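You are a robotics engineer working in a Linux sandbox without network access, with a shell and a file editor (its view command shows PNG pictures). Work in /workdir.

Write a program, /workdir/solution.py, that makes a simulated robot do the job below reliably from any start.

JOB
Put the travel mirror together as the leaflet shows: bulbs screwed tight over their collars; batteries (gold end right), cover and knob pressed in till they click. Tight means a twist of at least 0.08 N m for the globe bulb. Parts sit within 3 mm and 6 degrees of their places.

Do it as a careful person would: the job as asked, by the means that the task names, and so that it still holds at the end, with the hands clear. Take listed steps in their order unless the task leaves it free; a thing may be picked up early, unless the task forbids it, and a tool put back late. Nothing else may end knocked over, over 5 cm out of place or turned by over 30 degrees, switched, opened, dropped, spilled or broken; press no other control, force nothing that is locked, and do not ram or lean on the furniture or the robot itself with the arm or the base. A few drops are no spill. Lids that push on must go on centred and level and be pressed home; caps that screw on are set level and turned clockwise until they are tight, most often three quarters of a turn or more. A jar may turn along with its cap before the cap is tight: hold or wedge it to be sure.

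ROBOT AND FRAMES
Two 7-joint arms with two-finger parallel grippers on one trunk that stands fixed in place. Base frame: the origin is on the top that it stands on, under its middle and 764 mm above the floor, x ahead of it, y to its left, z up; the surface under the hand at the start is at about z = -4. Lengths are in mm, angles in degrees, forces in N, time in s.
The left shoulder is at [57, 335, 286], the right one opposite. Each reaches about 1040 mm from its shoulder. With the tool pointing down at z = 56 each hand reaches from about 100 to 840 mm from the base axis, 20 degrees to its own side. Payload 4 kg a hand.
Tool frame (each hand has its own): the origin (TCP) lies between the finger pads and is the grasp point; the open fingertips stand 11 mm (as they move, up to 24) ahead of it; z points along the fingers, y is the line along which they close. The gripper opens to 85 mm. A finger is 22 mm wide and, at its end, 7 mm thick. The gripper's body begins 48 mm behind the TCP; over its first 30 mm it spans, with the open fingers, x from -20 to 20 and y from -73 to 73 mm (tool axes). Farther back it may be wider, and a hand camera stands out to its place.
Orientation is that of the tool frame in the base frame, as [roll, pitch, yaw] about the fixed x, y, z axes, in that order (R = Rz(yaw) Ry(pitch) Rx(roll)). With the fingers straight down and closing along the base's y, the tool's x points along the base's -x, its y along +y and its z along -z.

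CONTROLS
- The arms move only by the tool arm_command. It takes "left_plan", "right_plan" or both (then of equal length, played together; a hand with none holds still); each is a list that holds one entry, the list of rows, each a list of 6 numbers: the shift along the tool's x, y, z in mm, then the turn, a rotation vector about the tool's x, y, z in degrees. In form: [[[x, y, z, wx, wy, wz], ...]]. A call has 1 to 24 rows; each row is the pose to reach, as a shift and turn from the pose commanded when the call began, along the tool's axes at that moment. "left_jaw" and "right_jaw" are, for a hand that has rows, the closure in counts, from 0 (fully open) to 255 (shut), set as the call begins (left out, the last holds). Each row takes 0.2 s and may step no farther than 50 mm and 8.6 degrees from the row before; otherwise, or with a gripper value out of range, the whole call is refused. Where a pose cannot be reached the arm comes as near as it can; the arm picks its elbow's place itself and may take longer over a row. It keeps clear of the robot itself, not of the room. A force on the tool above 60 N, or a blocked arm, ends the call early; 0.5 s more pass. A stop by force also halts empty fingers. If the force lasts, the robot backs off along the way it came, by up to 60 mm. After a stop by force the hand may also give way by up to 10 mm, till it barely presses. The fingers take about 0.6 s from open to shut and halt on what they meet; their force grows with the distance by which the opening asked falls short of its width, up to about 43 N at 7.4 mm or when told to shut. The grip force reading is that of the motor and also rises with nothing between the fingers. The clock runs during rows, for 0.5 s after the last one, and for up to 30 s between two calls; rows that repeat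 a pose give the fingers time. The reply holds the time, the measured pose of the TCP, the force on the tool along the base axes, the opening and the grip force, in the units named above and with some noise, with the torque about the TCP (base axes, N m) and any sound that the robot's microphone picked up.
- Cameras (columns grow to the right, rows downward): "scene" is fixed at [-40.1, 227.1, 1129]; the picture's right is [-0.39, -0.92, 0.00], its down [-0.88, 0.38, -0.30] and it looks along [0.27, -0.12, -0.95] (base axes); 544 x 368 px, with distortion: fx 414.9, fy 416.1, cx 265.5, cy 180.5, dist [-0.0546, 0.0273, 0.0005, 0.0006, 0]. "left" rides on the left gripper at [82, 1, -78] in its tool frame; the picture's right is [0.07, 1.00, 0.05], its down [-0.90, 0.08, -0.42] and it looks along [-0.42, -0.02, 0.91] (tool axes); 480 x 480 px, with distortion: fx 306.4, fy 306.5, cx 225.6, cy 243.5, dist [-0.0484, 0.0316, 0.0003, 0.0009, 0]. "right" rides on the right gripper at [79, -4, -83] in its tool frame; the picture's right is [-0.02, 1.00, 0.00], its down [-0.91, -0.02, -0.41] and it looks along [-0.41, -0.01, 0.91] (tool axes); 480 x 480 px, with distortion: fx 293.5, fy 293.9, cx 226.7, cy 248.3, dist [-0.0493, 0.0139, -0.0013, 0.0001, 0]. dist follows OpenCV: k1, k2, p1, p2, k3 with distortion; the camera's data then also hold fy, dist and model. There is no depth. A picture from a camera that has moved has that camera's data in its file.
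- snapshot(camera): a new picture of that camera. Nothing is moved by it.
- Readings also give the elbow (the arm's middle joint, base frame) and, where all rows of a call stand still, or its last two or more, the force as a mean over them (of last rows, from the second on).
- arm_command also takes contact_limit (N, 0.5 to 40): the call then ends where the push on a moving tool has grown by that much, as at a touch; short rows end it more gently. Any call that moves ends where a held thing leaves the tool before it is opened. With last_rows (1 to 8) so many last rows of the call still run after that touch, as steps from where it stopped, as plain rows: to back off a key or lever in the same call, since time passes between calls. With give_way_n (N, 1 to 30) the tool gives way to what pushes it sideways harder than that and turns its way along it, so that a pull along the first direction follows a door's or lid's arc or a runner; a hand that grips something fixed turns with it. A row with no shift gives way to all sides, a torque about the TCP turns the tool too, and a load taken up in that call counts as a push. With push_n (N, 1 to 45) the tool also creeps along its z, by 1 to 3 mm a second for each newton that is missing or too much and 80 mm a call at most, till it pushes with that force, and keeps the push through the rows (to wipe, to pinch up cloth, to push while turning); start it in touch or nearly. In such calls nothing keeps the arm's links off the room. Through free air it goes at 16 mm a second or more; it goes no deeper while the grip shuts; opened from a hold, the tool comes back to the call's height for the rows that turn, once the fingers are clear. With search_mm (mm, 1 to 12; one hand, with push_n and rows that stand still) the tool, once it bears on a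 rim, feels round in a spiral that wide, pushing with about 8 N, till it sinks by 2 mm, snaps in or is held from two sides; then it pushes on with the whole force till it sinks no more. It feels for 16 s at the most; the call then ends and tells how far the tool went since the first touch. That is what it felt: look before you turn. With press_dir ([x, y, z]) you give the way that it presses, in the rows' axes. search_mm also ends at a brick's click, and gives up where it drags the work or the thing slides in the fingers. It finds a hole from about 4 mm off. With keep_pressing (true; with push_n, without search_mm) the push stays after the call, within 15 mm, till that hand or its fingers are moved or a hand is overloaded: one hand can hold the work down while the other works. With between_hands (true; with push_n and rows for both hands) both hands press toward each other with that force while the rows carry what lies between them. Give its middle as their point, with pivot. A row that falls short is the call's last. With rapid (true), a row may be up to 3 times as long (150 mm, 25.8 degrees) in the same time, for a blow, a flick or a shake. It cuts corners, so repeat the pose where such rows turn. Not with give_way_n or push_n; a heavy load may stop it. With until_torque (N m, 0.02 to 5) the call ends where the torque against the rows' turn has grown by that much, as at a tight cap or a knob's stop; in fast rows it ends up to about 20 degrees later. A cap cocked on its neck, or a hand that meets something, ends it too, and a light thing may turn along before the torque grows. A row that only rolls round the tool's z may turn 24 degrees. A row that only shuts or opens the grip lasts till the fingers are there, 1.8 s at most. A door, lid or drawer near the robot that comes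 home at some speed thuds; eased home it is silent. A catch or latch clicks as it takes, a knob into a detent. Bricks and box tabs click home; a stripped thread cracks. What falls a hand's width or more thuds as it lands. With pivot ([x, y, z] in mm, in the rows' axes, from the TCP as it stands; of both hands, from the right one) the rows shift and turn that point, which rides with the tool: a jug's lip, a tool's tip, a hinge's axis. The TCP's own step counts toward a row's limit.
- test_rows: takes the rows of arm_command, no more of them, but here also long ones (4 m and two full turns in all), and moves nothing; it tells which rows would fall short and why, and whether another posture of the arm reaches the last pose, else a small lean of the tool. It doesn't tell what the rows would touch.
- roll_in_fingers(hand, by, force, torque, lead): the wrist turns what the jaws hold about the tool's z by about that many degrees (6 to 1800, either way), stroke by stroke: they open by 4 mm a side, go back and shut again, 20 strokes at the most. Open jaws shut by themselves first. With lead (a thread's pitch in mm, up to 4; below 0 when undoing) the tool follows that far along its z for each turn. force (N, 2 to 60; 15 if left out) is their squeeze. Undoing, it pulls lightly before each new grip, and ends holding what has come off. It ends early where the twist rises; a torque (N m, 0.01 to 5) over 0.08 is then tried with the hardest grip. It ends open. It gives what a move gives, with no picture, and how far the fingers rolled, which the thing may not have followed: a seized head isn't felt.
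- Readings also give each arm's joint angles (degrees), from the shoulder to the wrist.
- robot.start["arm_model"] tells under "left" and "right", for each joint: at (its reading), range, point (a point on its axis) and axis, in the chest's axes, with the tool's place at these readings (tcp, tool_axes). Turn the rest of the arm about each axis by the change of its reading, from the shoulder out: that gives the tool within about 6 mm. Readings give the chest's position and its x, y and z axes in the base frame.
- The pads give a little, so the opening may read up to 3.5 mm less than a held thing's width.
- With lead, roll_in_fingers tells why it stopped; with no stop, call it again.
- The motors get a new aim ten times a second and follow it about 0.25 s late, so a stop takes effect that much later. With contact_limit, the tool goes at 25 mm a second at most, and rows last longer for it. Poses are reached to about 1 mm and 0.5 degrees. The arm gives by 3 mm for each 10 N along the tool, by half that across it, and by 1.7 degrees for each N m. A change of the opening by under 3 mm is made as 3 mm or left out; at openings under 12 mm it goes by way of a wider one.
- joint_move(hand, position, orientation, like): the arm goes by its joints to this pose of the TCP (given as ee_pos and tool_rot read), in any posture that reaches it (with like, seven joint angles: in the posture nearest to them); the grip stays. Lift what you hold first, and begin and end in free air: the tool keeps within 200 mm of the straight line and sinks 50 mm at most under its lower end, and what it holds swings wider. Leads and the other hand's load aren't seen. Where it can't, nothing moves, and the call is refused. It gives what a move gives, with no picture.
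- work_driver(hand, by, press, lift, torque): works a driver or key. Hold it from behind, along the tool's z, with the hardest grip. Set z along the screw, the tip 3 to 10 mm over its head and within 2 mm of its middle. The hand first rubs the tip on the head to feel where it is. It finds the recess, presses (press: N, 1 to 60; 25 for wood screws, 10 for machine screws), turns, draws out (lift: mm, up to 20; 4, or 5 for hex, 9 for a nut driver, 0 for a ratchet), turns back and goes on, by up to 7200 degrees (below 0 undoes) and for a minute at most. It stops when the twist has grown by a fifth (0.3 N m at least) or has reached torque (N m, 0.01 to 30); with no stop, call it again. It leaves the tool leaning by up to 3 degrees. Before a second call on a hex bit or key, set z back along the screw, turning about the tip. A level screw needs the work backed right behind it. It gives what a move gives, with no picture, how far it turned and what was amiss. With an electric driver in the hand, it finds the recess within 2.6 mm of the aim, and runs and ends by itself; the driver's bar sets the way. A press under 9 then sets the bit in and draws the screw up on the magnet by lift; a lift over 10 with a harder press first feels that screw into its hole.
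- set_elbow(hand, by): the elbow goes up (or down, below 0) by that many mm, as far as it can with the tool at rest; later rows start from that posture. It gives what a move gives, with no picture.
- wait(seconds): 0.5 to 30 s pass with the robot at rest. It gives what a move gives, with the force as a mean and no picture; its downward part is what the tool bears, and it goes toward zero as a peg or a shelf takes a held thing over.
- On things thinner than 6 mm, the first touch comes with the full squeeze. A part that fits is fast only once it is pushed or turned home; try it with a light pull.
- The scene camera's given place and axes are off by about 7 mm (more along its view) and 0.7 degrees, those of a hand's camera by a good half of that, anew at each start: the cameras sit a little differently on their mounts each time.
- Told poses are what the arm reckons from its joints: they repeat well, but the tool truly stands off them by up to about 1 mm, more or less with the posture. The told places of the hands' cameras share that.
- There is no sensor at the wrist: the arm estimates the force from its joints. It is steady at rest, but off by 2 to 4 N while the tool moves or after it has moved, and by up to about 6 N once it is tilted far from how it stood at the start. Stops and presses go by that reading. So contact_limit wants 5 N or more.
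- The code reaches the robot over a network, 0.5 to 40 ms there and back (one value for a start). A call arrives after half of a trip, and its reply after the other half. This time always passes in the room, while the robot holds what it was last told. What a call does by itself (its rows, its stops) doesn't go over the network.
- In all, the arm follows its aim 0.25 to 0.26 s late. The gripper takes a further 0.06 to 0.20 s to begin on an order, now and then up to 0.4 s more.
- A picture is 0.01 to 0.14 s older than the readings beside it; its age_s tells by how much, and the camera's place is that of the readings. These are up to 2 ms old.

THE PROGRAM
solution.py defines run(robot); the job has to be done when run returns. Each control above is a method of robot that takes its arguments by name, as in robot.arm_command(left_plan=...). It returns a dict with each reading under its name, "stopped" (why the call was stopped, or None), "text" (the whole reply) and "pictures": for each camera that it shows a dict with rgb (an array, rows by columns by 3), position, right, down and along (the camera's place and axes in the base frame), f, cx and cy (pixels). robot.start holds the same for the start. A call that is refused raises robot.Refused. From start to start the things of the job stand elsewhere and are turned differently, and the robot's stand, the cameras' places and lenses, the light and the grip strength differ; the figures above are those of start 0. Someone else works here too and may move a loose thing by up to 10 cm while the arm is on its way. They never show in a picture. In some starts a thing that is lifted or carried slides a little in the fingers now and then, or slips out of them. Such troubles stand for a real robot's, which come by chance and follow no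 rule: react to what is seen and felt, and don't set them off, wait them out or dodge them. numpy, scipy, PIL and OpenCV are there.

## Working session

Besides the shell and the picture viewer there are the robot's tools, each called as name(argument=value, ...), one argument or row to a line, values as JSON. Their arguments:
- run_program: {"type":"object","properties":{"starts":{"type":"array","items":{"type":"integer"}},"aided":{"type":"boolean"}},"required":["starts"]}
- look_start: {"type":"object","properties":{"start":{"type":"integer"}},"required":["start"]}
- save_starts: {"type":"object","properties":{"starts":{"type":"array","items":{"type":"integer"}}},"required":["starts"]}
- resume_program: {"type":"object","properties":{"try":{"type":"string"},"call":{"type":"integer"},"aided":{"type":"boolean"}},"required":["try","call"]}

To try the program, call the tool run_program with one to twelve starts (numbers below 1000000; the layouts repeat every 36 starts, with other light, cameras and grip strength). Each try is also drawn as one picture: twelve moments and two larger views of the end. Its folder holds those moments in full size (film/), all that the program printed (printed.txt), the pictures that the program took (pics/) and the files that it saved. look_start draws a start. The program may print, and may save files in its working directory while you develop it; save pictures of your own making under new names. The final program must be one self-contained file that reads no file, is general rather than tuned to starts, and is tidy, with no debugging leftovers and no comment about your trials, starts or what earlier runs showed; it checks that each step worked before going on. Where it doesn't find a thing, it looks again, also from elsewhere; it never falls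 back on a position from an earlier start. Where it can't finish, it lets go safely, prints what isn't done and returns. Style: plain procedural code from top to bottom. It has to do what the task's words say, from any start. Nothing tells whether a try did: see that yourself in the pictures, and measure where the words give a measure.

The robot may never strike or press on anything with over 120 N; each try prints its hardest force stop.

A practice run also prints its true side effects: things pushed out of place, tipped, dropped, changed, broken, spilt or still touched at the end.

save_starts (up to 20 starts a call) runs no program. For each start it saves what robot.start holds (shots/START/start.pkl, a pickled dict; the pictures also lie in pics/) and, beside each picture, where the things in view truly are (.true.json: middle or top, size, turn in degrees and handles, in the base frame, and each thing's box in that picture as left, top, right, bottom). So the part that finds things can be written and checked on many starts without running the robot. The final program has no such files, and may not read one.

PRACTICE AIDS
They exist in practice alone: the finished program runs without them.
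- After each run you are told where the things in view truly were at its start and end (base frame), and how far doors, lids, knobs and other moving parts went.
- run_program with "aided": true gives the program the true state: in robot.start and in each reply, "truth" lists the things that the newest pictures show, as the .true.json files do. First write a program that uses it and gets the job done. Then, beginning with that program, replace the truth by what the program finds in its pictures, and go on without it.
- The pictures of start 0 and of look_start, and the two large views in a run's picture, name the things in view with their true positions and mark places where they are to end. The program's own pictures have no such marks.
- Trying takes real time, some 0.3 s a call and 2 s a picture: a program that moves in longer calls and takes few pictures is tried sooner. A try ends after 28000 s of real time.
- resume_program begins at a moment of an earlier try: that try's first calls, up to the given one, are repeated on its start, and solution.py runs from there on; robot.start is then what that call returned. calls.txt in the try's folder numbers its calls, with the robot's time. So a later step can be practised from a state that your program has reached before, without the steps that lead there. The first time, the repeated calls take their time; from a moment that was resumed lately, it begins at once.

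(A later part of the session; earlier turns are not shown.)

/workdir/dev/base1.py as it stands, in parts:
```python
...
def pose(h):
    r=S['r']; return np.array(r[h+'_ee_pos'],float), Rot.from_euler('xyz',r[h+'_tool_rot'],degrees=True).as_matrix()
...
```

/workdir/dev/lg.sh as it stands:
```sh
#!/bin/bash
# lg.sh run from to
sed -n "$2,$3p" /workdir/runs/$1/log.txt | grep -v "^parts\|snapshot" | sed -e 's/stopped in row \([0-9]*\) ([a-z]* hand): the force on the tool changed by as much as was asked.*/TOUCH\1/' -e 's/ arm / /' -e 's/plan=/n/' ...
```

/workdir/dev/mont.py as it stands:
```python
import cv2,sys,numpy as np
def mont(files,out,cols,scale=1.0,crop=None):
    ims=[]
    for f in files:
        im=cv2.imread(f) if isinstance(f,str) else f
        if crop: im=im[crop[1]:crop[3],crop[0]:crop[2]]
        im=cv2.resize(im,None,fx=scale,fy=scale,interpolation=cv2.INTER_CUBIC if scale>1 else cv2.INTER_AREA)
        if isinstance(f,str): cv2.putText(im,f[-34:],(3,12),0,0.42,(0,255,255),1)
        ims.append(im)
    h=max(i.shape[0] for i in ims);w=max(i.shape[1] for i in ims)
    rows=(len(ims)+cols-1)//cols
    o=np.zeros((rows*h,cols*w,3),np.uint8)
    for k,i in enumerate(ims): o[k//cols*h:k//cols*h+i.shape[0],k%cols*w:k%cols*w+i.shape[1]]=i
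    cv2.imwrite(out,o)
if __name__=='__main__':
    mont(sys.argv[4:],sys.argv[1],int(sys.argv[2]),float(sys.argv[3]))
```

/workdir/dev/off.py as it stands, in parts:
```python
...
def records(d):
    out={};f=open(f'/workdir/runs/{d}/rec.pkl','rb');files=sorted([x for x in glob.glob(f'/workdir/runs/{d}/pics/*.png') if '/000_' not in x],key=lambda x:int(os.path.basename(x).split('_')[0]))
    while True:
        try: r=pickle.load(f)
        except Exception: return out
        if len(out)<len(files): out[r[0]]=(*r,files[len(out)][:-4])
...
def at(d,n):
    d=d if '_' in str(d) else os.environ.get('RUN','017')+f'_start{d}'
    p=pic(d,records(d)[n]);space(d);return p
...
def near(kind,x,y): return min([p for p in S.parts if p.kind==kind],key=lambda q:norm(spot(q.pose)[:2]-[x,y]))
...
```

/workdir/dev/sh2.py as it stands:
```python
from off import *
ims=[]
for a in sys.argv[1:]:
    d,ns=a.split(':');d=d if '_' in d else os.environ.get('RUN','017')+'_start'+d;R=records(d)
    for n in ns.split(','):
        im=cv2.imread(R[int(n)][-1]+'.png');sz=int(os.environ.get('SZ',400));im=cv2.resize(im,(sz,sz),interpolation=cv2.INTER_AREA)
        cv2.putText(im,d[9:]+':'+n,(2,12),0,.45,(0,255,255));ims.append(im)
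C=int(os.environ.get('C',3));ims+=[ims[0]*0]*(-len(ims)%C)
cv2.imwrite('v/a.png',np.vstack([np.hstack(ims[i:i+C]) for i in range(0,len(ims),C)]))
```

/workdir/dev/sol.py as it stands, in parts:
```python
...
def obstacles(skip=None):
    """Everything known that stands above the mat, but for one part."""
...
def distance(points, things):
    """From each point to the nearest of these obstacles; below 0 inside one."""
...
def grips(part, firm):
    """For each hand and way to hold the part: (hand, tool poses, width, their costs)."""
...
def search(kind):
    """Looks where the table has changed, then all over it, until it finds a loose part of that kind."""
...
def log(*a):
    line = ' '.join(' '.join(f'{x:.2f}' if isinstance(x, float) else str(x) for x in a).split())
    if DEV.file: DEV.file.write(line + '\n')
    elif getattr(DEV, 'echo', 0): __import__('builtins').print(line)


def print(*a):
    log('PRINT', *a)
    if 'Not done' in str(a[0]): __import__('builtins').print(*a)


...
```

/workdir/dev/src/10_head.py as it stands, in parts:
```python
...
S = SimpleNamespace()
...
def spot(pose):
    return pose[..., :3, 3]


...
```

```bash
cd /workdir; export OMP_NUM_THREADS=1; cat > dev/t50.py <<'E'
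from off import *
d=sys.argv[1];R=records(d)
for n,r in R.items():
    b=[np.round(t['centre']).astype(int).tolist() for t in r[3] or [] if t['name']=='globe bulb' and t['centre'][1]>200 and (t['centre'][1]<300 or t['centre'][0]>560)]
    if b: print(n,r[1],b)
E
python3 dev/t50.py 021_start15 | head -50
```

```text
7 scene [[500, 267, 20]]
11 left [[500, 267, 20]]
14 left [[500, 267, 20]]
17 left [[500, 267, 20]]
21 left [[500, 267, 20]]
24 left [[500, 267, 20]]
31 right [[500, 267, 20]]
35 right [[500, 267, 20]]
39 right [[500, 267, 20]]
46 left [[500, 267, 20]]
52 right [[500, 267, 20]]
55 right [[500, 267, 20]]
58 right [[500, 267, 20]]
61 right [[500, 267, 20]]
64 right [[500, 267, 20]]
67 right [[500, 267, 20]]
73 left [[500, 267, 20]]
76 left [[500, 267, 20]]
79 left [[500, 267, 20]]
82 left [[500, 267, 20]]
85 left [[500, 267, 20]]
91 right [[500, 267, 20]]
97 left [[500, 267, 20]]
100 left [[500, 267, 20]]
106 right [[500, 267, 20]]
112 right [[514, 267, 17], [607, 285, 11]]
119 right [[514, 267, 17], [607, 285, 11]]
123 right [[514, 267, 17], [607, 285, 11]]
126 right [[514, 267, 17], [607, 285, 11]]
132 right [[514, 267, 17], [607, 285, 11]]
139 right [[514, 267, 17], [607, 285, 11]]
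142 right [[514, 267, 17], [607, 285, 11]]
145 right [[514, 267, 17], [607, 285, 11]]
151 right [[514, 267, 17], [607, 285, 11]]
158 right [[514, 267, 17], [607, 285, 11]]
162 right [[514, 267, 17], [607, 285, 11]]
165 right [[514, 267, 17], [607, 285, 11]]
168 right [[514, 267, 17], [607, 285, 11]]
175 right [[514, 267, 17], [607, 285, 11]]
182 right [[514, 267, 17], [607, 285, 11]]
186 right [[514, 267, 17], [607, 285, 11]]
189 right [[514, 267, 17], [607, 285, 11]]
196 right [[514, 267, 17], [607, 285, 11]]
212 right [[514, 267, 17], [607, 285, 11]]
215 right [[514, 267, 17], [607, 285, 11]]
218 right [[514, 267, 17], [607, 285, 11]]
221 right [[514, 267, 17], [607, 285, 11]]
224 right [[514, 267, 17], [607, 285, 11]]
227 right [[514, 267, 17], [607, 285, 11]]
233 right [[514, 267, 17], [607, 285, 11]]Exception ignored on flushing sys.stdout:
BrokenPipeError: [Errno 32] Broken pipe
```

```bash
cd /workdir; export OMP_NUM_THREADS=1; python3 dev/t50.py 021_start15 | tail -32 | cut -c1-40 | tr '\n' ';'; RUN=021 C=3 SZ=480 python3 dev/sh2.py 15:690,835,838,841,846,7
```

```text
838 left [[607, 285, 11], [469, 212, 51];841 left [[607, 285, 11], [469, 212, 51];846 scene [[607, 285, 11], [469, 212, 51;852 left [[607, 285, 11], [469, 212, 51];856 left [[607, 285, 11], [469, 212, 51];866 right [[607, 285, 11], [469, 212, 51;869 right [[607, 285, 11], [469, 212, 51;872 right [[607, 285, 11], [469, 212, 51;879 left [[607, 285, 11], [469, 212, 51];882 left [[334, 218, 51], [607, 285, 11];885 left [[607, 285, 11], [469, 212, 51];888 left [[334, 218, 51], [607, 285, 11];891 left [[334, 218, 51], [607, 285, 11];894 left [[334, 218, 51], [607, 285, 11];897 left [[334, 218, 51], [607, 285, 11];901 left [[607, 285, 11], [469, 212, 51];911 right [[607, 285, 11], [469, 212, 51;915 right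 [[607, 285, 11], [469, 212, 51;918 right [[607, 285, 11], [469, 212, 51;922 right [[607, 285, 11], [469, 212, 51;929 left [[607, 285, 11], [469, 212, 51];932 left [[607, 285, 11], [469, 212, 51];935 left [[607, 285, 11], [469, 212, 51];939 left [[607, 285, 11], [469, 212, 51];942 left [[607, 285, 11], [469, 212, 51];946 left [[607, 285, 11], [469, 212, 51];949 left [[607, 285, 11], [469, 212, 51];953 left [[607, 285, 11], [469, 212, 51];961 right [[607, 285, 11], [469, 212, 51;966 right [[607, 285, 11], [469, 212, 51;969 right [[607, 285, 11], [469, 212, 51;973 right [[607, 285, 11], [469, 212, 51;
```

View /workdir/v/a.png

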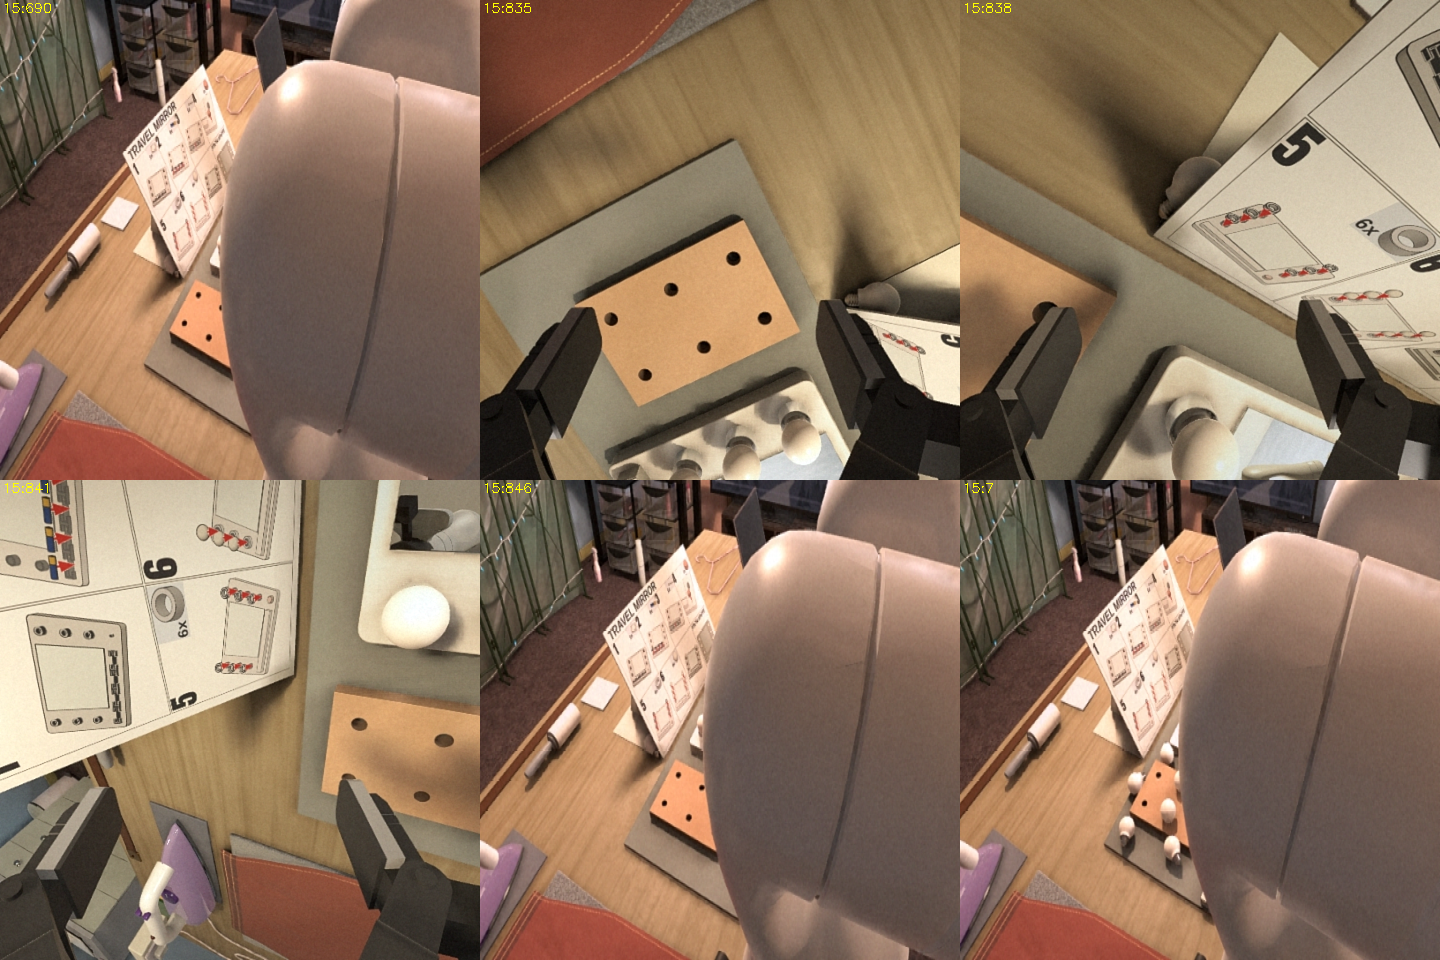

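```bash
cd /workdir; export OMP_NUM_THREADS=1; cat > dev/t50.py <<'E'
from off import *
d=sys.argv[1];R=records(d);last=None
for n,r in R.items():
    if not int(sys.argv[2])<=n<=int(sys.argv[3]): continue
    b=sorted(np.round(t['centre']).astype(int).tolist()+[round(t['tilt'])] for t in r[3] or [] if t['name']=='globe bulb')
    if b!=last: print(n,r[1],b)
    last=b
E
python3 dev/t50.py 021_start15 0 125; dev/lg.sh 021_start15 76 104 160
```

```text
7 scene [[383, 465, 20, 90], [421, 332, 31, 0], [425, 407, 31, 0], [500, 267, 20, 90], [512, 476, 20, 90], [542, 366, 20, 90]]
112 right [[383, 464, 20, 90], [421, 332, 31, 0], [425, 407, 31, 0], [488, 469, 20, 90], [514, 267, 17, 66], [607, 285, 11, 66]]
119 right [[383, 464, 20, 90], [421, 333, 31, 0], [425, 407, 31, 0], [488, 469, 20, 90], [514, 267, 17, 66], [607, 285, 11, 66]]
#93 t168 r n24 p [468.7, -560.3, 312.0] F [-1 0 0] Tz -0.06 op 85.3/0 j [-17 19 21 83 -11 75 22]
#94 t172 r n13 p [136.5, -763.4, 345.2] F [ 0 0 -1] Tz -0.14 op 85.3/0 j [-50 20 45 79 -14 86 14]
#96 t176 l n21,jaw=0 p [473.0, 264.2, 236.3] F [0 1 0] Tz -0.09 op 85.3/0 j [-12 14 -13 108 -14 50 67]
bodies [80728 44180 469 21 10 7]
direction 90.00 140.00 1.00
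direction 90.00 79.08 1.01
direction 90.00 90.00 0.96
direction 90.00 123.90 1.00
direction 90.00 78.00 0.98
direction 66.00 79.00 1.01
===== battery [ 376.7 -298.5 7.17] -> [-114.7 -106. 7. ]
#99 t190 l n18,jaw=0 p [440.8, -252.1, 107.7] F [-2 -1 0] Tz 0.28 op 85.3/0 j [ 41 74 -24 22 -5 90 68]
free fit -0.85 3.95 [0.98] flat [0.97]
measured battery [ 376.22 -299.89 7.24] 0.00 [0.97] TRUE err [-17.8 -68.9 0.2] tilt 8
plan battery seat right cost 9.98 lean 0.00 w 13.88 [264. 211.02 29.05]
#102 t197 l n24 p [485.2, 487.5, 241.5] F [-1 1 0] Tz 0.09 op 85.3/0 j [-17 23 10 90 -10 68 22]
#103 t201 l n19 p [136.6, 763.0, 344.2] F [-1 0 1] Tz 0.21 op 85.3/0 j [-55 19 37 79 -12 85 11]
#105 t207 r n24,jaw=147 p [375.8, -299.8, 72.6] F [-2 -1 0] Tz -0.05 op 36.3/0 j [ 6 26 1 129 -1 26 20]
```

```bash
cd /workdir; cat dev/src/20_world.py dev/src/30_arm.py
```

```text
# ---------------------------------------------------------------- obstacles

def block(frame, x0, x1, y0, y1, z0, z1):
    """An obstacle is a box with rounded upright edges: its pose, half sizes and edge radius."""
    low, high = S.scale * np.array([[x0, y0, z0], [x1, y1, z1]])
    return frame @ shift((low + high) / 2), (high - low) / 2, 0.0


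def column(frame, radius, z0, z1):
    return frame @ shift(Z * (z0 + z1) / 2), np.array([0, 0, (z1 - z0) / 2]), radius


def part_obstacles(part):
    if part.kind == "cover":
        return [block(part.pose, *COVER, -9.7, 9.7)]
    frame = part.pose @ turn(Y, 90) if part.kind == "battery" else part.pose
    return [column(frame, *S.scale * np.array(step)) for step in KINDS[part.kind].steps]


def fittings():
    """The sockets and the cradles' ends."""
    return ([column(on_mirror(*socket, 0), 10.5, 0, 15.2) for socket in SOCKETS]
            + [block(S.mirror, x + side - 6, x + side + 6, y - 10.75, y + 10.75, 0, 9.4)
               for x, y in CRADLES for side in (-23, 23)])


def obstacles(skip=None):
    """Everything known that stands above the mat, but for one part."""
    found = [column(np.eye(4), 52, -20, 62), column(shift(90 * Z) @ turn(Y, -12), 28, 0, 1100),
             (shift([-12, 0, 85]), np.array([40, 0, 30]), 28)]
    for shoulder in S.shoulder.values():
        foot = shift([*shoulder[:2], 0])
        found += [column(foot, 50, 0, 220), column(foot, 72, 220, 345), (foot, np.array([52, 52, 6]), 0)]
    if S.kit is None:
        return found
    leaflet = on_kit(0, 0, TABLE_LEVEL) @ shift(192 * Y)
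    found += [block(S.tray, *TRAY, MAT_LEVEL, TRAY_LEVEL), block(S.mirror, *FRAME, MAT_LEVEL, 0),
              (leaflet @ turn(X, 60) @ shift([0, 50, -8]), np.array([212, 50, 10]), 0),
              (leaflet @ turn(X, 61.5) @ shift([0, 205, -12]), np.array([220, 110, 16]), 0),
              (leaflet @ shift([0, 150, 70]), np.array([212, 60, 70]), 0),
              column(on_mirror(*SHAFT, 0), 3, 0, 11), *fittings()]
    for part in S.parts:
        if part is not skip and part is not S.held:
            found += part_obstacles(part)
    return found


def distance(points, things):
    """From each point to the nearest of these obstacles; below 0 inside one."""
    flat = points.reshape(-1, 3)
    nearest = np.full(len(flat), 100.0)
    for frame, half, radius in things:
        local = (flat - spot(frame)) @ frame[:3, :3]
        across, along, up = (abs(local) - half).T
        side = np.hypot(np.maximum(across, 0), np.maximum(along, 0)) - radius
        side += np.minimum(np.maximum(across, along), 0)
        outer = np.hypot(np.maximum(side, 0), np.maximum(up, 0))
        nearest = np.minimum(nearest, outer + np.minimum(np.maximum(side, up), 0))
    return nearest.reshape(points.shape[:-1])


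def fingertip(opening):
    """How far the fingertips stand ahead of the TCP."""
    return np.sqrt(57.15 ** 2 - (opening / 2 - 6) ** 2) - 32.85


def finger_points(opening, side):
    tip, pad = fingertip(opening), opening / 2
    profile = [(pad, tip), (pad + 7, tip), (pad + 13, tip - 8), (pad + 13, tip - 20),
               (pad + 16, tip - 32), (pad, tip - 37), (pad + 32, tip - 42)]
    return np.array([[x, side * y, z] for y, z in profile for x in (-11, 0, 11)])


def hand_balls(opening):
    """Balls (x, y, z, radius) in the tool frame that cover the gripper, camera and wrist."""
    balls = [(0, 0, -96, 42), (0, 0, -135, 44), (0, 0, -175, 44), (0, 0, -215, 44), (0, 0, -265, 50),
             (0, 0, -310, 56), (84, 0, -97, 27), (55, 0, -105, 24), (-40, 0, -94, 26), (0, 0, -66, 22)]
    for side in (-1, 1):
        balls += [(60, side * 30, -148, 30), (0, side * 52, -72, 26), (0, side * 28, -66, 22),
                  (0, side * (opening / 2 + 19), fingertip(opening) - 52, 18)]
        balls += [(*point, 0) for point in finger_points(opening, side)]
    return np.array(balls, float)


def posture(hand, tools):
    """The joint angles for these tool poses with the elbow up, and how well they are in reach."""
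    along = tools[..., :3, 2]
    wrist = spot(tools) - WRIST_TO_TCP * along
    arm = wrist - S.shoulder[hand]
    span, bearing, ahead = norm(arm, axis=-1), atan2(arm[..., 1], arm[..., 0]), unit(arm * (X + Y))
    j2 = acos(arm[..., 2] / span) - acos((UPPER_ARM ** 2 + span ** 2 - FOREARM ** 2) / (2 * UPPER_ARM * span))
    j4 = 180 - acos((UPPER_ARM ** 2 + FOREARM ** 2 - span ** 2) / (2 * UPPER_ARM * FOREARM))
    lean = np.radians(j2)[..., None]
    elbow = S.shoulder[hand] + UPPER_ARM * (np.sin(lean) * ahead + np.cos(lean) * Z)
    forearm, across = unit(wrist - elbow), np.cross(Z, ahead)
    hinge = unit(np.cross(forearm, along))
    j5 = atan2(dot(np.cross(across, hinge), forearm), dot(across, hinge))
    j6 = acos(dot(forearm, along))
    j7 = atan2(-dot(hinge, tools[..., :3, 0]), -dot(hinge, tools[..., :3, 1]))
    sign = OUTWARD[hand]
    joints = np.stack([-sign * bearing, j2, 0 * j2, j4, sign * j5, j6, sign * j7], -1)
    spare = np.min([span - 248, 729 - span, 2 * (108 - j6), 2 * (88 + sign * bearing),
                    2 * (165 - sign * bearing)], axis=0)
    return SimpleNamespace(joints=joints, spare=spare, elbow=elbow, wrist=wrist)


def robot_balls(hand, tools, opening):
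    """The middles and radii of balls that cover the hand and arm at each tool pose."""
    balls, arm = hand_balls(opening), posture(hand, tools)
    links = [arm.elbow + share * (end - arm.elbow)
             for end in (arm.wrist, S.shoulder[hand]) for share in (0.1, 0.35, 0.6)]
    middles = np.concatenate([apply(tools, balls[:, :3]), np.stack(links, -2)], -2)
    return middles, np.r_[balls[:, 3], np.full(len(links), 62.0)]


def pose_cost(hand, tools, opening, skip=None):
    """How awkward each tool pose is; infinite where it is out of reach or would touch something."""
    arm = posture(hand, tools)
    roll = abs(arm.joints[:, 6])
    cost = np.maximum(1 - arm.spare / 60, 0) * 3 + np.maximum(roll - 115, 0) / 15
    cost += (arm.joints[:, 4] / 60) ** 2 + np.maximum(15 - arm.joints[:, 5], 0) / 3 + np.clip(3 - arm.joints[:, 1] / 4, 0, 3)
    possible = (arm.spare > 0) & (roll < 158) & (tools[:, 2, 2] < -0.2)
    for refused in S.refused[hand]:
        cost += 25 * (pose_gap(tools, refused) < 60)
    cost[~possible] = np.inf
    if possible.any():
        middles, radii = robot_balls(hand, tools[possible], opening)
        room = (distance(middles, obstacles(skip)) - radii).min(1)
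        doubt = (S.unknown(middles) - radii).min(1)
        above = (middles[..., 2] - radii - ground_level(middles)).min(1)
        cost[possible] += np.where((room > 0.5) & (above > 0.5),
                                   np.maximum(8 - room, 0) / 2 + np.interp(doubt, [-200, -10, 5, 25], [150, 40, 6, 0]), np.inf)
    return cost


# ---------------------------------------------------------------- moving the arms

def measured(hand):
    pose = shift(S.reply[hand + "_ee_pos"])
    pose[:3, :3] = Rotation.from_euler("xyz", S.reply[hand + "_tool_rot"], degrees=True).as_matrix()
    return pose


def reading(hand, name):
    return np.asarray(S.reply[f"{hand}_{name}"], float)


def as_rows(start, poses):
    relative = inv(start) @ np.array(poses)
    turns = turn_vector(relative)
    for i in range(1, len(turns)):
        if norm(turns[i - 1]) > 120 and turns[i] @ turns[i - 1] < 0:
            turns[i] *= 1 - 360 / norm(turns[i])
    return [np.c_[spot(relative), turns].round(4).tolist()]


def steps_through(start, waypoints, step, angle):
    poses = []
    for goal in waypoints:
        offset, vector = spot(goal) - spot(start), turn_vector(inv(start) @ goal)
        count = int(max(norm(offset) / step, norm(vector) / angle)) + 1
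        shares = np.arange(1, count + 1) / count
        poses += list(shift(np.outer(shares, offset)) @ start @ turn(vector, shares))
        start = goal
    return poses


def move(hand, *waypoints, opening=None, step=45.0, angle=8.4, rest=0, **options):
    """Goes straight from pose to pose. Returns why the robot stopped early, or None."""
    poses = steps_through(S.aim[hand], waypoints or [S.aim[hand]], step, angle)
    poses += poses[-1:] * rest
    if opening is not None:
        options[hand + "_jaw"] = int(round(255 * (1 - min(opening, FULL_OPENING) / FULL_OPENING)))
    while poses:
        batch, poses = poses[:24], poses[24:]
        S.reply = S.robot.arm_command(**{hand + "_plan": as_rows(S.aim[hand], batch)}, **options)
        S.sounds += str(S.reply.get("heard") or "")
        stopped, short = S.reply["stopped"], "out of reach" in S.reply["text"]
        S.aim[hand] = measured(hand) if stopped or short else batch[-1]
        if "push_n" in options:
            S.aim[hand] = raised(measured(hand), -max(reading(hand, "force")[2], 0) / STIFFNESS)
        if S.held is not None and reading(hand, "opening") < 4:
            S.held.pose, S.held = shift([*spot(measured(hand))[:2], S.mirror[2, 3]]), None
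            raise RuntimeError("the part slipped out of the fingers")
        if stopped and "left the tool" in stopped:
            poses = steps_through(S.aim[hand], batch[pose_gap(batch, S.aim[hand]).argmin():], step, angle) + poses
        elif stopped or short:
            return stopped or "out of reach"
    return None


def free_move(hand, *waypoints, **options):
    """A move that should touch nothing."""
    stopped = move(hand, *waypoints, **options)
    if stopped:
        raise RuntimeError(f"the {hand} arm stopped: {stopped}")
    goal = S.aim[hand]
    if norm(spot(measured(hand)) - spot(goal)) > 1.5:
        S.aim[hand] = shift(spot(measured(hand)) - spot(goal)) @ goal
        move(hand, goal, step=10)


def arc(hand, start, goal, floor, extra_turns, inward=0, turning=(0, 1)):
    """Tool poses from over the start to over the goal, round the arm's own base and none under the floor.

    The way bends inward by that much, and the tool changes its orientation in that share of it.
    """
    ends = []
    for tool in (start, goal):
        arm = spot(tool) - S.shoulder[hand]
        bearing = atan2(arm[1], arm[0])
        local = turn(Z, -bearing) @ tool
        roll = turn_vector(inv(swing(-Z, local[:3, 2]) @ DOWN) @ local)[2]
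        ends.append(np.r_[bearing, norm(arm[:2]), tool[2, 3], roll, local[:3, 2]])
    ends[1][3] += 360 * extra_turns

    def poses(count):
        shares = np.linspace(0, 1, count)
        bearing, radius, height = (ends[0] + np.outer(shares, ends[1] - ends[0])).T[:3]
        attitude = (ends[0] + np.outer(np.interp(shares, turning, (0, 1)), ends[1] - ends[0]))[:, 3:]
        radius = np.maximum(radius - inward * np.sin(np.pi * shares), np.minimum(radius, 330))
        along = unit(attitude[:, 1:])
        wrist = np.c_[radius, 0 * radius, np.maximum(height, floor) - S.shoulder[hand][2]] - WRIST_TO_TCP * along
        limits = np.sqrt(np.maximum(np.array([[248], [729]]) ** 2 - dot(wrist[:, 1:], wrist[:, 1:]), 0))
        wrist[:, 0] = np.clip(wrist[:, 0], *limits)
        tools = shift(wrist + WRIST_TO_TCP * along) @ swing(-Z, along) @ DOWN @ turn(Z, attitude[:, 0])
        return shift(S.shoulder[hand]) @ turn(Z, bearing) @ tools

    changes = inv(poses(17)[:-1]) @ poses(17)[1:]
    return poses(2 + int(16 * max(norm(spot(changes), axis=1).max() / 43, norm(turn_vector(changes), axis=1).max() / 8)))


def routes(hand, goal, opening, extra_turns):
    """The three best ways to the goal: low, in reach, and clear for the arm and what it holds."""
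    start, things = S.aim[hand], obstacles()

    def rooms(tools):
        middles, radii = robot_balls(hand, tools, opening)
        if S.held:
            balls = S.scale * np.array(KINDS[S.held.kind].balls, float)
            middles = np.concatenate([middles, apply(tools @ S.in_hand, balls[:, :3])], 1)
            radii = np.r_[radii, balls[:, 3]]
        gaps = [S.unknown(middles) - 10] + [distance(middles, [thing]) for thing in things]
        return (gaps - radii).min((1, 2))

    ends = np.array([start, goal])
    at_ends = rooms(ends) - 2
    wanted = np.minimum(np.maximum(at_ends, rooms(raised(ends, 60)) - 2), 10)
    lowest = min(ends[:, 2, 3].max(), 140)
    found = []
    for rise in (0, 20, 45, 80, 130, 200, 280):
        for turning in ((0, 1), (0.3, 1), (0, 0.7)):
            for inward in (0, 100, -100):
                tools = arc(hand, start, goal, lowest + rise, extra_turns, inward, turning)
                legs = np.array(steps_through(start, tools[:1], 30, 9) + steps_through(goal, tools[-1:], 30, 9))
                lacking = np.r_[wanted - rooms(tools), np.minimum(at_ends, 3) - rooms(legs),
                                -12 - posture(hand, tools).spare.min()].clip(0).sum()
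                found.append((lacking + rise / 20 + len(tools) / 10, lacking, tools))
            if min(way[1] for way in found) < 1:
                break
        if min(way[1] for way in found) < 1:
            break
    return [tools for _, _, tools in sorted(found, key=lambda way: way[0])[:3]]


def travel(hand, goal, opening=None, then=None, may_unwind=True):
    """Takes the hand up, across and down to the goal, in a posture that can go on to `then`."""
    if S.working not in (None, hand):
        park(S.working)
    S.working = hand
    onward = [goal] if then is None else [goal, then]
    joints, posed = reading(hand, "joint angles"), posture(hand, goal)

    def final_roll(extra_turns):
        tools = arc(hand, S.aim[hand], goal, 0, extra_turns)
        rolls = np.unwrap(posture(hand, tools).joints[:, [4, 6]].sum(1), period=360)
        return abs(joints[4] + joints[6] + rolls[-1] - rolls[0] - posed.joints[4])

    objections = []
    for extra_turns in sorted((0, -1, 1), key=final_roll)[:2]:
        for tools in routes(hand, goal, max(reading(hand, "opening"), opening or 0), extra_turns):
            rows = as_rows(S.aim[hand], [*tools[:-1:len(tools) // 20 + 1], tools[-1], *onward])
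            objections.append(S.robot.test_rows(**{hand + "_plan": rows})["text"])
            if "fall short" not in objections[-1]:
                free_move(hand, *tools, goal, opening=opening, rest=1)
                sag = posed.elbow - reading(hand, "elbow")
                if norm(sag) > 210:
                    S.reply = S.robot.set_elbow(hand=hand, by=float(sag[2] - 8))
                return
    if not may_unwind or "would meet" in objections[0]:
        S.refused[hand].append(onward[-1])
        raise RuntimeError(f"the {hand} arm cannot get there")
    unwind(hand)
    travel(hand, goal, opening, then, False)


def easy_pose(hand, bearing):
    """A pose high over the table, with all joints well within their ranges."""
    return shift([*S.shoulder[hand][:2], 0]) @ turn(Z, bearing) @ shift([440, 0, 345]) @ DOWN


def unwind(hand):
    """Lifts the hand and brings the arm by its joints into its natural posture."""
    arm = spot(S.aim[hand]) - S.shoulder[hand]
    tool = easy_pose(hand, np.clip(atan2(arm[1], arm[0]), -45, 45))
    move(hand, arc(hand, S.aim[hand], tool, 300, 0)[0])
    S.reply = S.robot.joint_move(
        hand=hand, position=spot(tool).tolist(), like=posture(hand, tool).joints.tolist(),
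        orientation=Rotation.from_matrix(tool[:3, :3]).as_euler("xyz", degrees=True).tolist())
    S.aim[hand] = measured(hand)


def park(hand):
    """Swings the arm out to its own side, high above everything."""
    travel(hand, easy_pose(hand, 80 * OUTWARD[hand]))
    S.working = None
```

```bash
cd /workdir; cat dev/src/70_plan.py; sed -n '/^def hidden/,$p' dev/src/40_vision.py; grep -n "^def " dev/src/40_vision.py dev/src/50_mirror.py
```

```text
# ---------------------------------------------------------------- choosing grips

def holds(part):
    """Ways to hold the part: (frames with y across the grip, width, depth past the middle, pitches, cost).

    From a cost of LOOSE_HOLD on, they only serve to move it to a better spot.
    """
    kind, centre, axis = part.kind, shift(spot(part.pose)), part.pose[:3, 2]
    width, depth = S.scale * KINDS[kind].width, S.scale * KINDS[kind].seats[0][2] - 2.7
    heading = centre @ turn(Z, atan2(axis[1], axis[0]))
    slight, steep = [0, 6, 12, 20, 30, 40], [0, 15, 30, 42, 52, 60]
    aside = shift(np.outer([0, -5, 5], X))
    if kind == "battery":
        by_ends = combined(part.pose, turn(Z, [90, 270]), aside)
        return [(part.pose @ turn(Z, [0, 180]), width, depth, slight, 0), (by_ends, 49.5 * S.scale, depth, [0, 12], LOOSE_HOLD)]
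    if kind == "cover":  # off its middle, so that the camera sees one end
        return [(part.pose @ turn(Z, [0, 180]) @ shift(X * offset), width, depth, slight, cost)
                for offset, cost in ((35, 0), (70, 2), (0, 3), (-35, 4), (-70, 6))]
    if kind != "bulb" and abs(axis[2]) > 0.7:
        frames = centre @ swing(Z, axis * np.sign(axis[2])) @ turn(Z, np.arange(0, 360, 15))
        return [(frames, width, depth, slight, 0), (frames, width, -2.5, [0], 6)]
    if kind != "bulb":
        return [(heading @ turn(Z, [0, 180]), width, width / 2 - 3, steep, 0),
                (heading @ turn(Z, [90, 270]), 16.3 * S.scale, 0, [0, 12], LOOSE_HOLD)]
    skews = np.arange(0, 360, 18)
    frames = heading @ turn(Z, skews)
    to_base = -frames[:, :3, 1] @ axis
    by_globe = abs(to_base) < 0.35
    found = [(frames[by_globe], width, width / 2 - 3, slight if axis[2] > 0.9 else steep, 0),
             (frames[by_globe], width, 3, [0, 12], 4)]
    for frame, share in zip(frames[~by_globe], to_base[~by_globe]):  # one pad on the neck's rim
        more = S.scale * max(22 * abs(share) + 12.5 * np.sqrt(1 - min(share ** 2, 1)) - 20, 0)
        found.append(((frame @ shift(Y * np.sign(share) * more / 2))[None], width + more, 3, [0], LOOSE_HOLD))
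    if abs(axis[2]) < 0.5:
        tip = -35.5 * S.scale * axis
        depth = min(5, width / 2 - 2.5 + tip[2])
        found.append((shift(tip) @ frames[skews % 180 == 0], 11.6 * S.scale, depth, [0, 12], LOOSE_HOLD + 4))
        for frame, share in zip(frames, to_base):
            if abs(share) > 0.85:  # from end to end
                middle = (tip - np.sign(share) * width / 2 * frame[:3, 1]) * [0.5, 0.5, tip[2] < 0]
                found.append((shift(middle) @ frame @ aside, width / 2 + abs(share) * norm(tip), depth, [0], LOOSE_HOLD + 2))
    return found


def grips(part, firm):
    """For each hand and way to hold the part: (hand, tool poses, width, their costs)."""
    found = []
    for frames, width, depth, pitches, cost in holds(part):
        for pitch in sorted({*pitches, *-np.array(pitches)}) if cost < LOOSE_HOLD or not firm else ():
            past_middle = min(10, (depth - 11 * abs(np.sin(np.radians(pitch)))) / np.cos(np.radians(pitch)))
            tools = frames @ turn(Y, pitch) @ DOWN @ shift(Z * (past_middle - fingertip(width)))
            costs = cost + 3 * np.maximum(-tools[:, 2, 0], 0)
            for failed in part.grips:
                costs = costs + 5 * (abs(tools[:, :3, 1] @ failed[:3, 1]) > 0.93) + 5 * (pose_gap(tools, failed) < 25)
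            if part.kind == "bulb":
                fingers = apply(tools, np.r_[finger_points(width + 10, -1), finger_points(width + 10, 1)])
                costs[distance(fingers, part_obstacles(part)).min(1) < 1] = np.inf
            for hand in HANDS:
                effort = costs + pose_cost(hand, tools, width + 10, part) + abs(posture(hand, tools).joints[:, 6]) / 200
                usable = np.isfinite(effort)
                if usable.any():
                    cramped = np.isinf(pose_cost(hand, raised(tools[usable], 70), width + 22, part))
                    found.append((hand, tools[usable], width, effort[usable] + 8 * cramped + 4 * (hand != S.working)))
    return sorted(found, key=lambda grip: grip[3].min())


def plan(part, choices, places, most_lean, liking=None):
    """The best of these grips for setting the part at one of these poses, or None."""
    best = None
    for hand, tools, width, costs in choices:
        ends = places[None] @ (inv(part.pose) @ tools)[:, None]
        leans = acos(-ends[..., 2, 2])
        costs = np.where(leans.min(1) > most_lean, np.inf, costs)
        for i in np.argsort(costs)[:5]:
            if costs[i] >= (best.cost if best else np.inf):
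                break
            usable = leans[i] <= most_lean
            totals = costs[i] + pose_cost(hand, ends[i, usable], width + 8, part) + 5 * leans[i, usable] / most_lean
            totals += abs(posture(hand, ends[i, usable]).joints[:, 6] - posture(hand, tools[i]).joints[6]) / 200
            totals += liking(hand, ends[i, usable]) if liking else 0
            if totals.min() < (best.cost if best else np.inf):
                best = SimpleNamespace(cost=totals.min(), hand=hand, tool=tools[i], width=width,
                                       place=places[usable][totals.argmin()], seat=None, in_hole=False)
    return best


def plan_to_seat(part, choices, seats):
    spins = {"battery": [0], "cover": [0, 180]}.get(part.kind, np.arange(0, 360, 15))

    def liking(hand, tools):
        if part.kind == "bulb":  # leave the wrist room to screw
            return OUTWARD[hand] * posture(hand, tools).joints[:, 6] / 80 + 2
        return norm(spot(tools @ S.mount[hand] - S.mirror)[:, :2], axis=1) / 100

    for seat in seats:
        way = plan(part, choices, on_mirror(*seat) @ turn(Z, spins), 13 if part.kind in ("battery", "bulb") else 21, liking)
        if way:
            way.seat = seat
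            return way
    return None


def hole_places(part):
    """The poses of a bulb in those holes of the tray that are free and can be reached from above."""
    others = [thing for other in loose() if other is not part for thing in part_obstacles(other)]
    holes = tray_holes()
    spare = np.max([posture(hand, raised(holes, 12) @ DOWN).spare for hand in HANDS], axis=0)
    free = (distance(spot(holes), others) > 26) & (norm(spot(holes - part.pose), axis=1) > 5)
    return combined(holes[free & (spare > 15)], turn(Z, np.arange(0, 360, 20)))


def direct_plan(part, seats):
    """A way to set the part in a seat, or to stand a bulb in the tray, where it can be taken from above."""
    choices = grips(part, True)
    way = plan_to_seat(part, choices, seats) if part.kind != "bulb" or part.pose[2, 2] > 0.9 else None
    if way is None and part.kind == "bulb" and len(hole_places(part)):
        way = plan(part, choices, hole_places(part), 66)
        if way:
            way.in_hole = True
    return way


def open_spots(part):
    """For a few spots on the ground with room for the part, the best first, the frames that it fits in."""
    spots = apply(scaled(S.kit), np.array([(x, y, 0) for x in range(-480, 481, 30) for y in range(-300, 181, 30)]))
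    spots[:, 2] = ground_level(spots)
    things = obstacles(part)
    room = np.min([distance(spots + 8 * Z, things), S.unknown(spots + 20 * Z), S.unknown(spots + 150 * Z) - 30], 0).clip(0, 80)
    reach = [posture(hand, shift(spots + 20 * Z) @ DOWN).spare for hand in HANDS]
    on_mat, away = inside(MAT, S.kit, spots), norm(spots - spot(part.pose), axis=1)
    cost = -room - np.minimum(reach, 110).sum(0) / 4 + away / 20 - 20 * (on_mat > 0)
    usable = (room > 40) & (abs(on_mat) > 30) & (np.max(reach, 0) > 15)
    chosen = []
    for point in spots[usable][np.argsort(cost[usable])]:
        if len(chosen) < 10 and all(norm(point - spot(other[0])) > 80 for other in chosen):
            frames = shift(point) @ turn(Z, atan2(S.kit[1, 0], S.kit[0, 0]) + np.arange(0, 360, 30))
            body = apply(scaled(set_on(frames, part.kind)), np.array(KINDS[part.kind].balls, float)[:, :3])
            frames = frames[(distance(body, things).min(1) > 25) & (np.ptp(ground_level(body), axis=1) < 1)]
            chosen += [frames] if len(frames) else []
    return chosen


def set_on(frames, kind, tilt=None):
    """The poses of a part that rests on the ground at these frames; without a tilt, as it lies best."""
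    attitude = turn(Y, 67 * (kind == "bulb") if tilt is None else tilt)
    return frames @ raised(attitude, -surface(kind, attitude)[:, 2].min())


def plan_to_open_spot(part, seats):
    """A way to move an awkwardly placed part to an open spot, from which it can go on."""
    choices, pose = grips(part, False), part.pose
    rolls = turn(Z, 0 if part.kind in LONG else np.arange(0, 360, 30))

    def onward_cost(frame):
        part.pose = set_on(frame, part.kind)
        way, part.pose = direct_plan(part, seats), pose
        return way.cost if way else np.inf

    for tilt in {"bulb": (67, 90, 115, 140), "collar": (0, 90), "knob": (0, 90)}.get(part.kind, (0,)):
        for frames in open_spots(part):
            if plan(part, choices, combined(set_on(frames, part.kind, tilt), rolls), 62):
                costs = np.array([onward_cost(frame) for frame in (frames if part.kind in (*LONG, "bulb") else frames[:1])])
                frames = frames[np.resize(costs, len(frames)) < costs.min() + 8]
                way = len(frames) and plan(part, choices, combined(set_on(frames, part.kind, tilt), rolls), 62)
                if way:
                    way.cost += costs.min() + 4
                    return way
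    return None


def best_plan(part, seats):
    way = direct_plan(part, seats)
    ways = [way] if way and way.cost < 22 else list(filter(None, [way, plan_to_open_spot(part, seats)]))
    if not ways:
        raise RuntimeError(f"no way was found to take the {part.kind}")
    return min(ways, key=lambda way: way.cost)


def best_tool(tools, opening, skip, liking, hands=HANDS):
    """The hand and the one of these tool poses that suit best."""
    costs = {hand: pose_cost(hand, tools, opening, skip) + liking(hand, tools) + 5 * (hand != S.working) for hand in hands}
    hand = min(hands, key=lambda hand: costs[hand].min(initial=np.inf))
    if not np.isfinite(costs[hand]).any():
        raise RuntimeError("no hand can get there")
    return hand, tools[costs[hand].argmin()]


dev/src/40_vision.py:3:def camera_pose(shot):
dev/src/40_vision.py:9:def photograph(camera):
dev/src/40_vision.py:37:def viewpoint(picture):
dev/src/40_vision.py:42:def through_lens(picture, points):
dev/src/40_vision.py:53:def project(picture, points):
dev/src/40_vision.py:57:def sample(image, pixels, method=cv2.INTER_LINEAR):
dev/src/40_vision.py:65:def is_clear(picture, pixels):
dev/src/40_vision.py:69:def hide(picture, points):
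dev/src/40_vision.py:76:def without(picture, parts):
dev/src/40_vision.py:84:def outline(picture, shape, placing):
dev/src/40_vision.py:121:def nearest_edges(picture, pixels, normals, shades, reach):
dev/src/40_vision.py:136:def fit(views, spreads, reaches):
dev/src/50_mirror.py:3:def mirror_shape(with_frame):
dev/src/50_mirror.py:20:def plan_view(picture, middle, half, step):
dev/src/50_mirror.py:28:def mirror_guesses(picture, middle, half, step):
dev/src/50_mirror.py:50:def views_of(hand, point, span):
dev/src/50_mirror.py:62:def hidden(points, eyes):
dev/src/50_mirror.py:69:def look_at(point, span, hand=None, roll=None, not_from=()):
dev/src/50_mirror.py:88:def calibrate(hand, pictures):
dev/src/50_mirror.py:127:def settle_on_mirror(picture, guess, height_spread):
dev/src/50_mirror.py:138:def set_mirror(pose):
dev/src/50_mirror.py:145:def follow_mirror(picture, seat):
dev/src/50_mirror.py:164:def find_mirror_again():
dev/src/50_mirror.py:174:def follow_tray(picture):
dev/src/50_mirror.py:189:def map_space(pictures):
dev/src/50_mirror.py:218:def find_mirror(x, y):
dev/src/50_mirror.py:230:def measure_mirror():
dev/src/50_mirror.py:245:def survey():
```

```bash
cd /workdir; sed -n 50,87p dev/src/50_mirror.py; export OMP_NUM_THREADS=1; cat > dev/t51.py <<'E'
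from off import *
p=at('021_start15',838)
for t in p.truth:
    if t['name']=='globe bulb' and t['centre'][0]>590: print(t)
    if 'leaf' in t['name']: print(t)
part=near('bulb',607,285);print(part.pose.round(2), (inv(S.kit)@part.pose)[:3,3], S.scale)
print('dist',distance(spot(part.pose),obstacles(part)))
print([ (h,len(t),round(w),c.min().round(1)) for h,t,w,c in grips(part,False)])
E
python3 dev/t51.py
```

```text
def views_of(hand, point, span):
    """Tool poses from which the hand's camera has the point in its clear part, and their costs."""
    leans = np.r_[np.eye(4)[None], turn(circle(1, 0, count=8), [18, 34, 50]).reshape(-1, 4, 4)]
    cameras = combined(shift(point), leans, turn(Z, np.arange(0, 360, 30)), shift(Z * span) @ DOWN @ turn(X, -9))
    tools = cameras @ inv(S.mount[hand])
    slant = acos((cameras[:, 2, 3] - point[2]) / span)
    cost = pose_cost(hand, tools, FULL_OPENING) + slant / 8
    middles, radii = robot_balls(hand, tools, FULL_OPENING)
    cost[(np.minimum(distance(middles, obstacles()), S.unknown(middles)) - radii).min(1) < 25] = np.inf
    return tools, cost + 20 * hidden(np.broadcast_to(point, (len(tools), 3)), spot(cameras))


def hidden(points, eyes):
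    """Whether something tall stands between each point and its eye."""
    way = points[..., None, :] + unit(eyes - points)[..., None, :] * np.arange(70, 300, 6)[:, None]
    tall = [thing for thing in obstacles() if norm(thing[1]) > 45]
    return (distance(way, tall) < 4).any(-1)


def look_at(point, span, hand=None, roll=None, not_from=()):
    """Takes a picture of the point from about that far away, if possible with that hand and wrist roll."""
    choices = []
    for other, stretch in [(other, stretch) for other in HANDS for stretch in (1, 1.25, 1.6)]:
        if S.held and other != S.working or min([cost for cost, _, _ in choices] + [99]) < 30 * (stretch - 1):
            continue
        tools, cost = views_of(other, point, span * stretch)
        wanted = reading(other, "joint angles")[6] if roll is None else roll
        cost += abs(posture(other, tools).joints[:, 6] - wanted) / (120 if roll is None else 12)
        cost += 1.5 * (other != S.working) + 60 * (hand not in (None, other)) + 30 * (stretch - 1)
        for camera in not_from:
            cost += 12 * np.maximum(1 - acos(unit(spot(tools @ S.mount[other]) - point) @ unit(spot(camera) - point)) / 36, 0)
        choices += [(cost[i], other, tools[i]) for i in np.argsort(cost)[:2] if np.isfinite(cost[i])]
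    for _, other, tool in sorted(choices, key=lambda choice: choice[0])[:5]:
        if attempt(travel, other, tool, None if S.held else FULL_OPENING):
            return photograph(other)
    raise RuntimeError("no hand can look at that place")


{'name': 'globe bulb', 'centre': [607.0, 285.0, 11.0], 'size': [40.0, 40.0, 56.0], 'yaw': -161.0, 'tilt': 66, 'foot_top_z': [-23.0, 45.0]}
{'name': 'leaflet', 'centre': [654.0, 78.0, 124.0], 'size': [420.0, 193.0, 265.0], 'yaw': -93.0, 'tilt': 0, 'foot_top_z': [-8.0, 257.0]}
[[  0.38   0.34   0.86 615.96]
 [ -0.14   0.94  -0.31 278.65]
 [ -0.91   0.     0.41  11.1 ]
 [  0.     0.     0.     1.  ]] [-199.03  243.    -11.01] 0.99164339046415
dist 16.196286447398826
[]
```

```bash
cd /workdir; export OMP_NUM_THREADS=1; cat > dev/t52.py <<'E'
from off import *
import re
for d in sorted(glob.glob('/workdir/runs/02*')+glob.glob('/workdir/runs/019*')):
    d=os.path.basename(d)
    try: R=records(d)
    except Exception: continue
    L=open(f'/workdir/runs/{d}/log.txt').read()
    i=L.find('===== bulb');m=re.search(r'#(\d+)',L[i:]) if i>0 else None
    if not m: continue
    end=int(m.group(1));last=None;out=[]
    for n,r in R.items():
        if n>end+3: break
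        b=np.array([t['centre'] for t in r[3] or [] if t['name']=='globe bulb'])
        if len(b)<6: continue
        if last is not None:
            from scipy.optimize import linear_sum_assignment as lsa
            D=norm(b[:,None]-last[None],axis=2);i,j=lsa(D);mv=D[i,j]
            if mv.max()>4: out.append(f"@{n}:{sorted(int(x) for x in mv if x>4)}")
        last=b
    print(d,end,' '.join(out))
E
python3 dev/t52.py
```

```text
020_start7 403 
021_start11 384 @119:[7]
021_start12 439 @113:[15, 21, 25]
021_start13 361 
021_start14 448 
021_start15 362 @112:[14, 25, 104]
021_start16 371 
021_start17 417 
021_start19 478 @150:[4]
021_start20 377 
021_start42 404 
021_start61 432 
021_start8 343 
```

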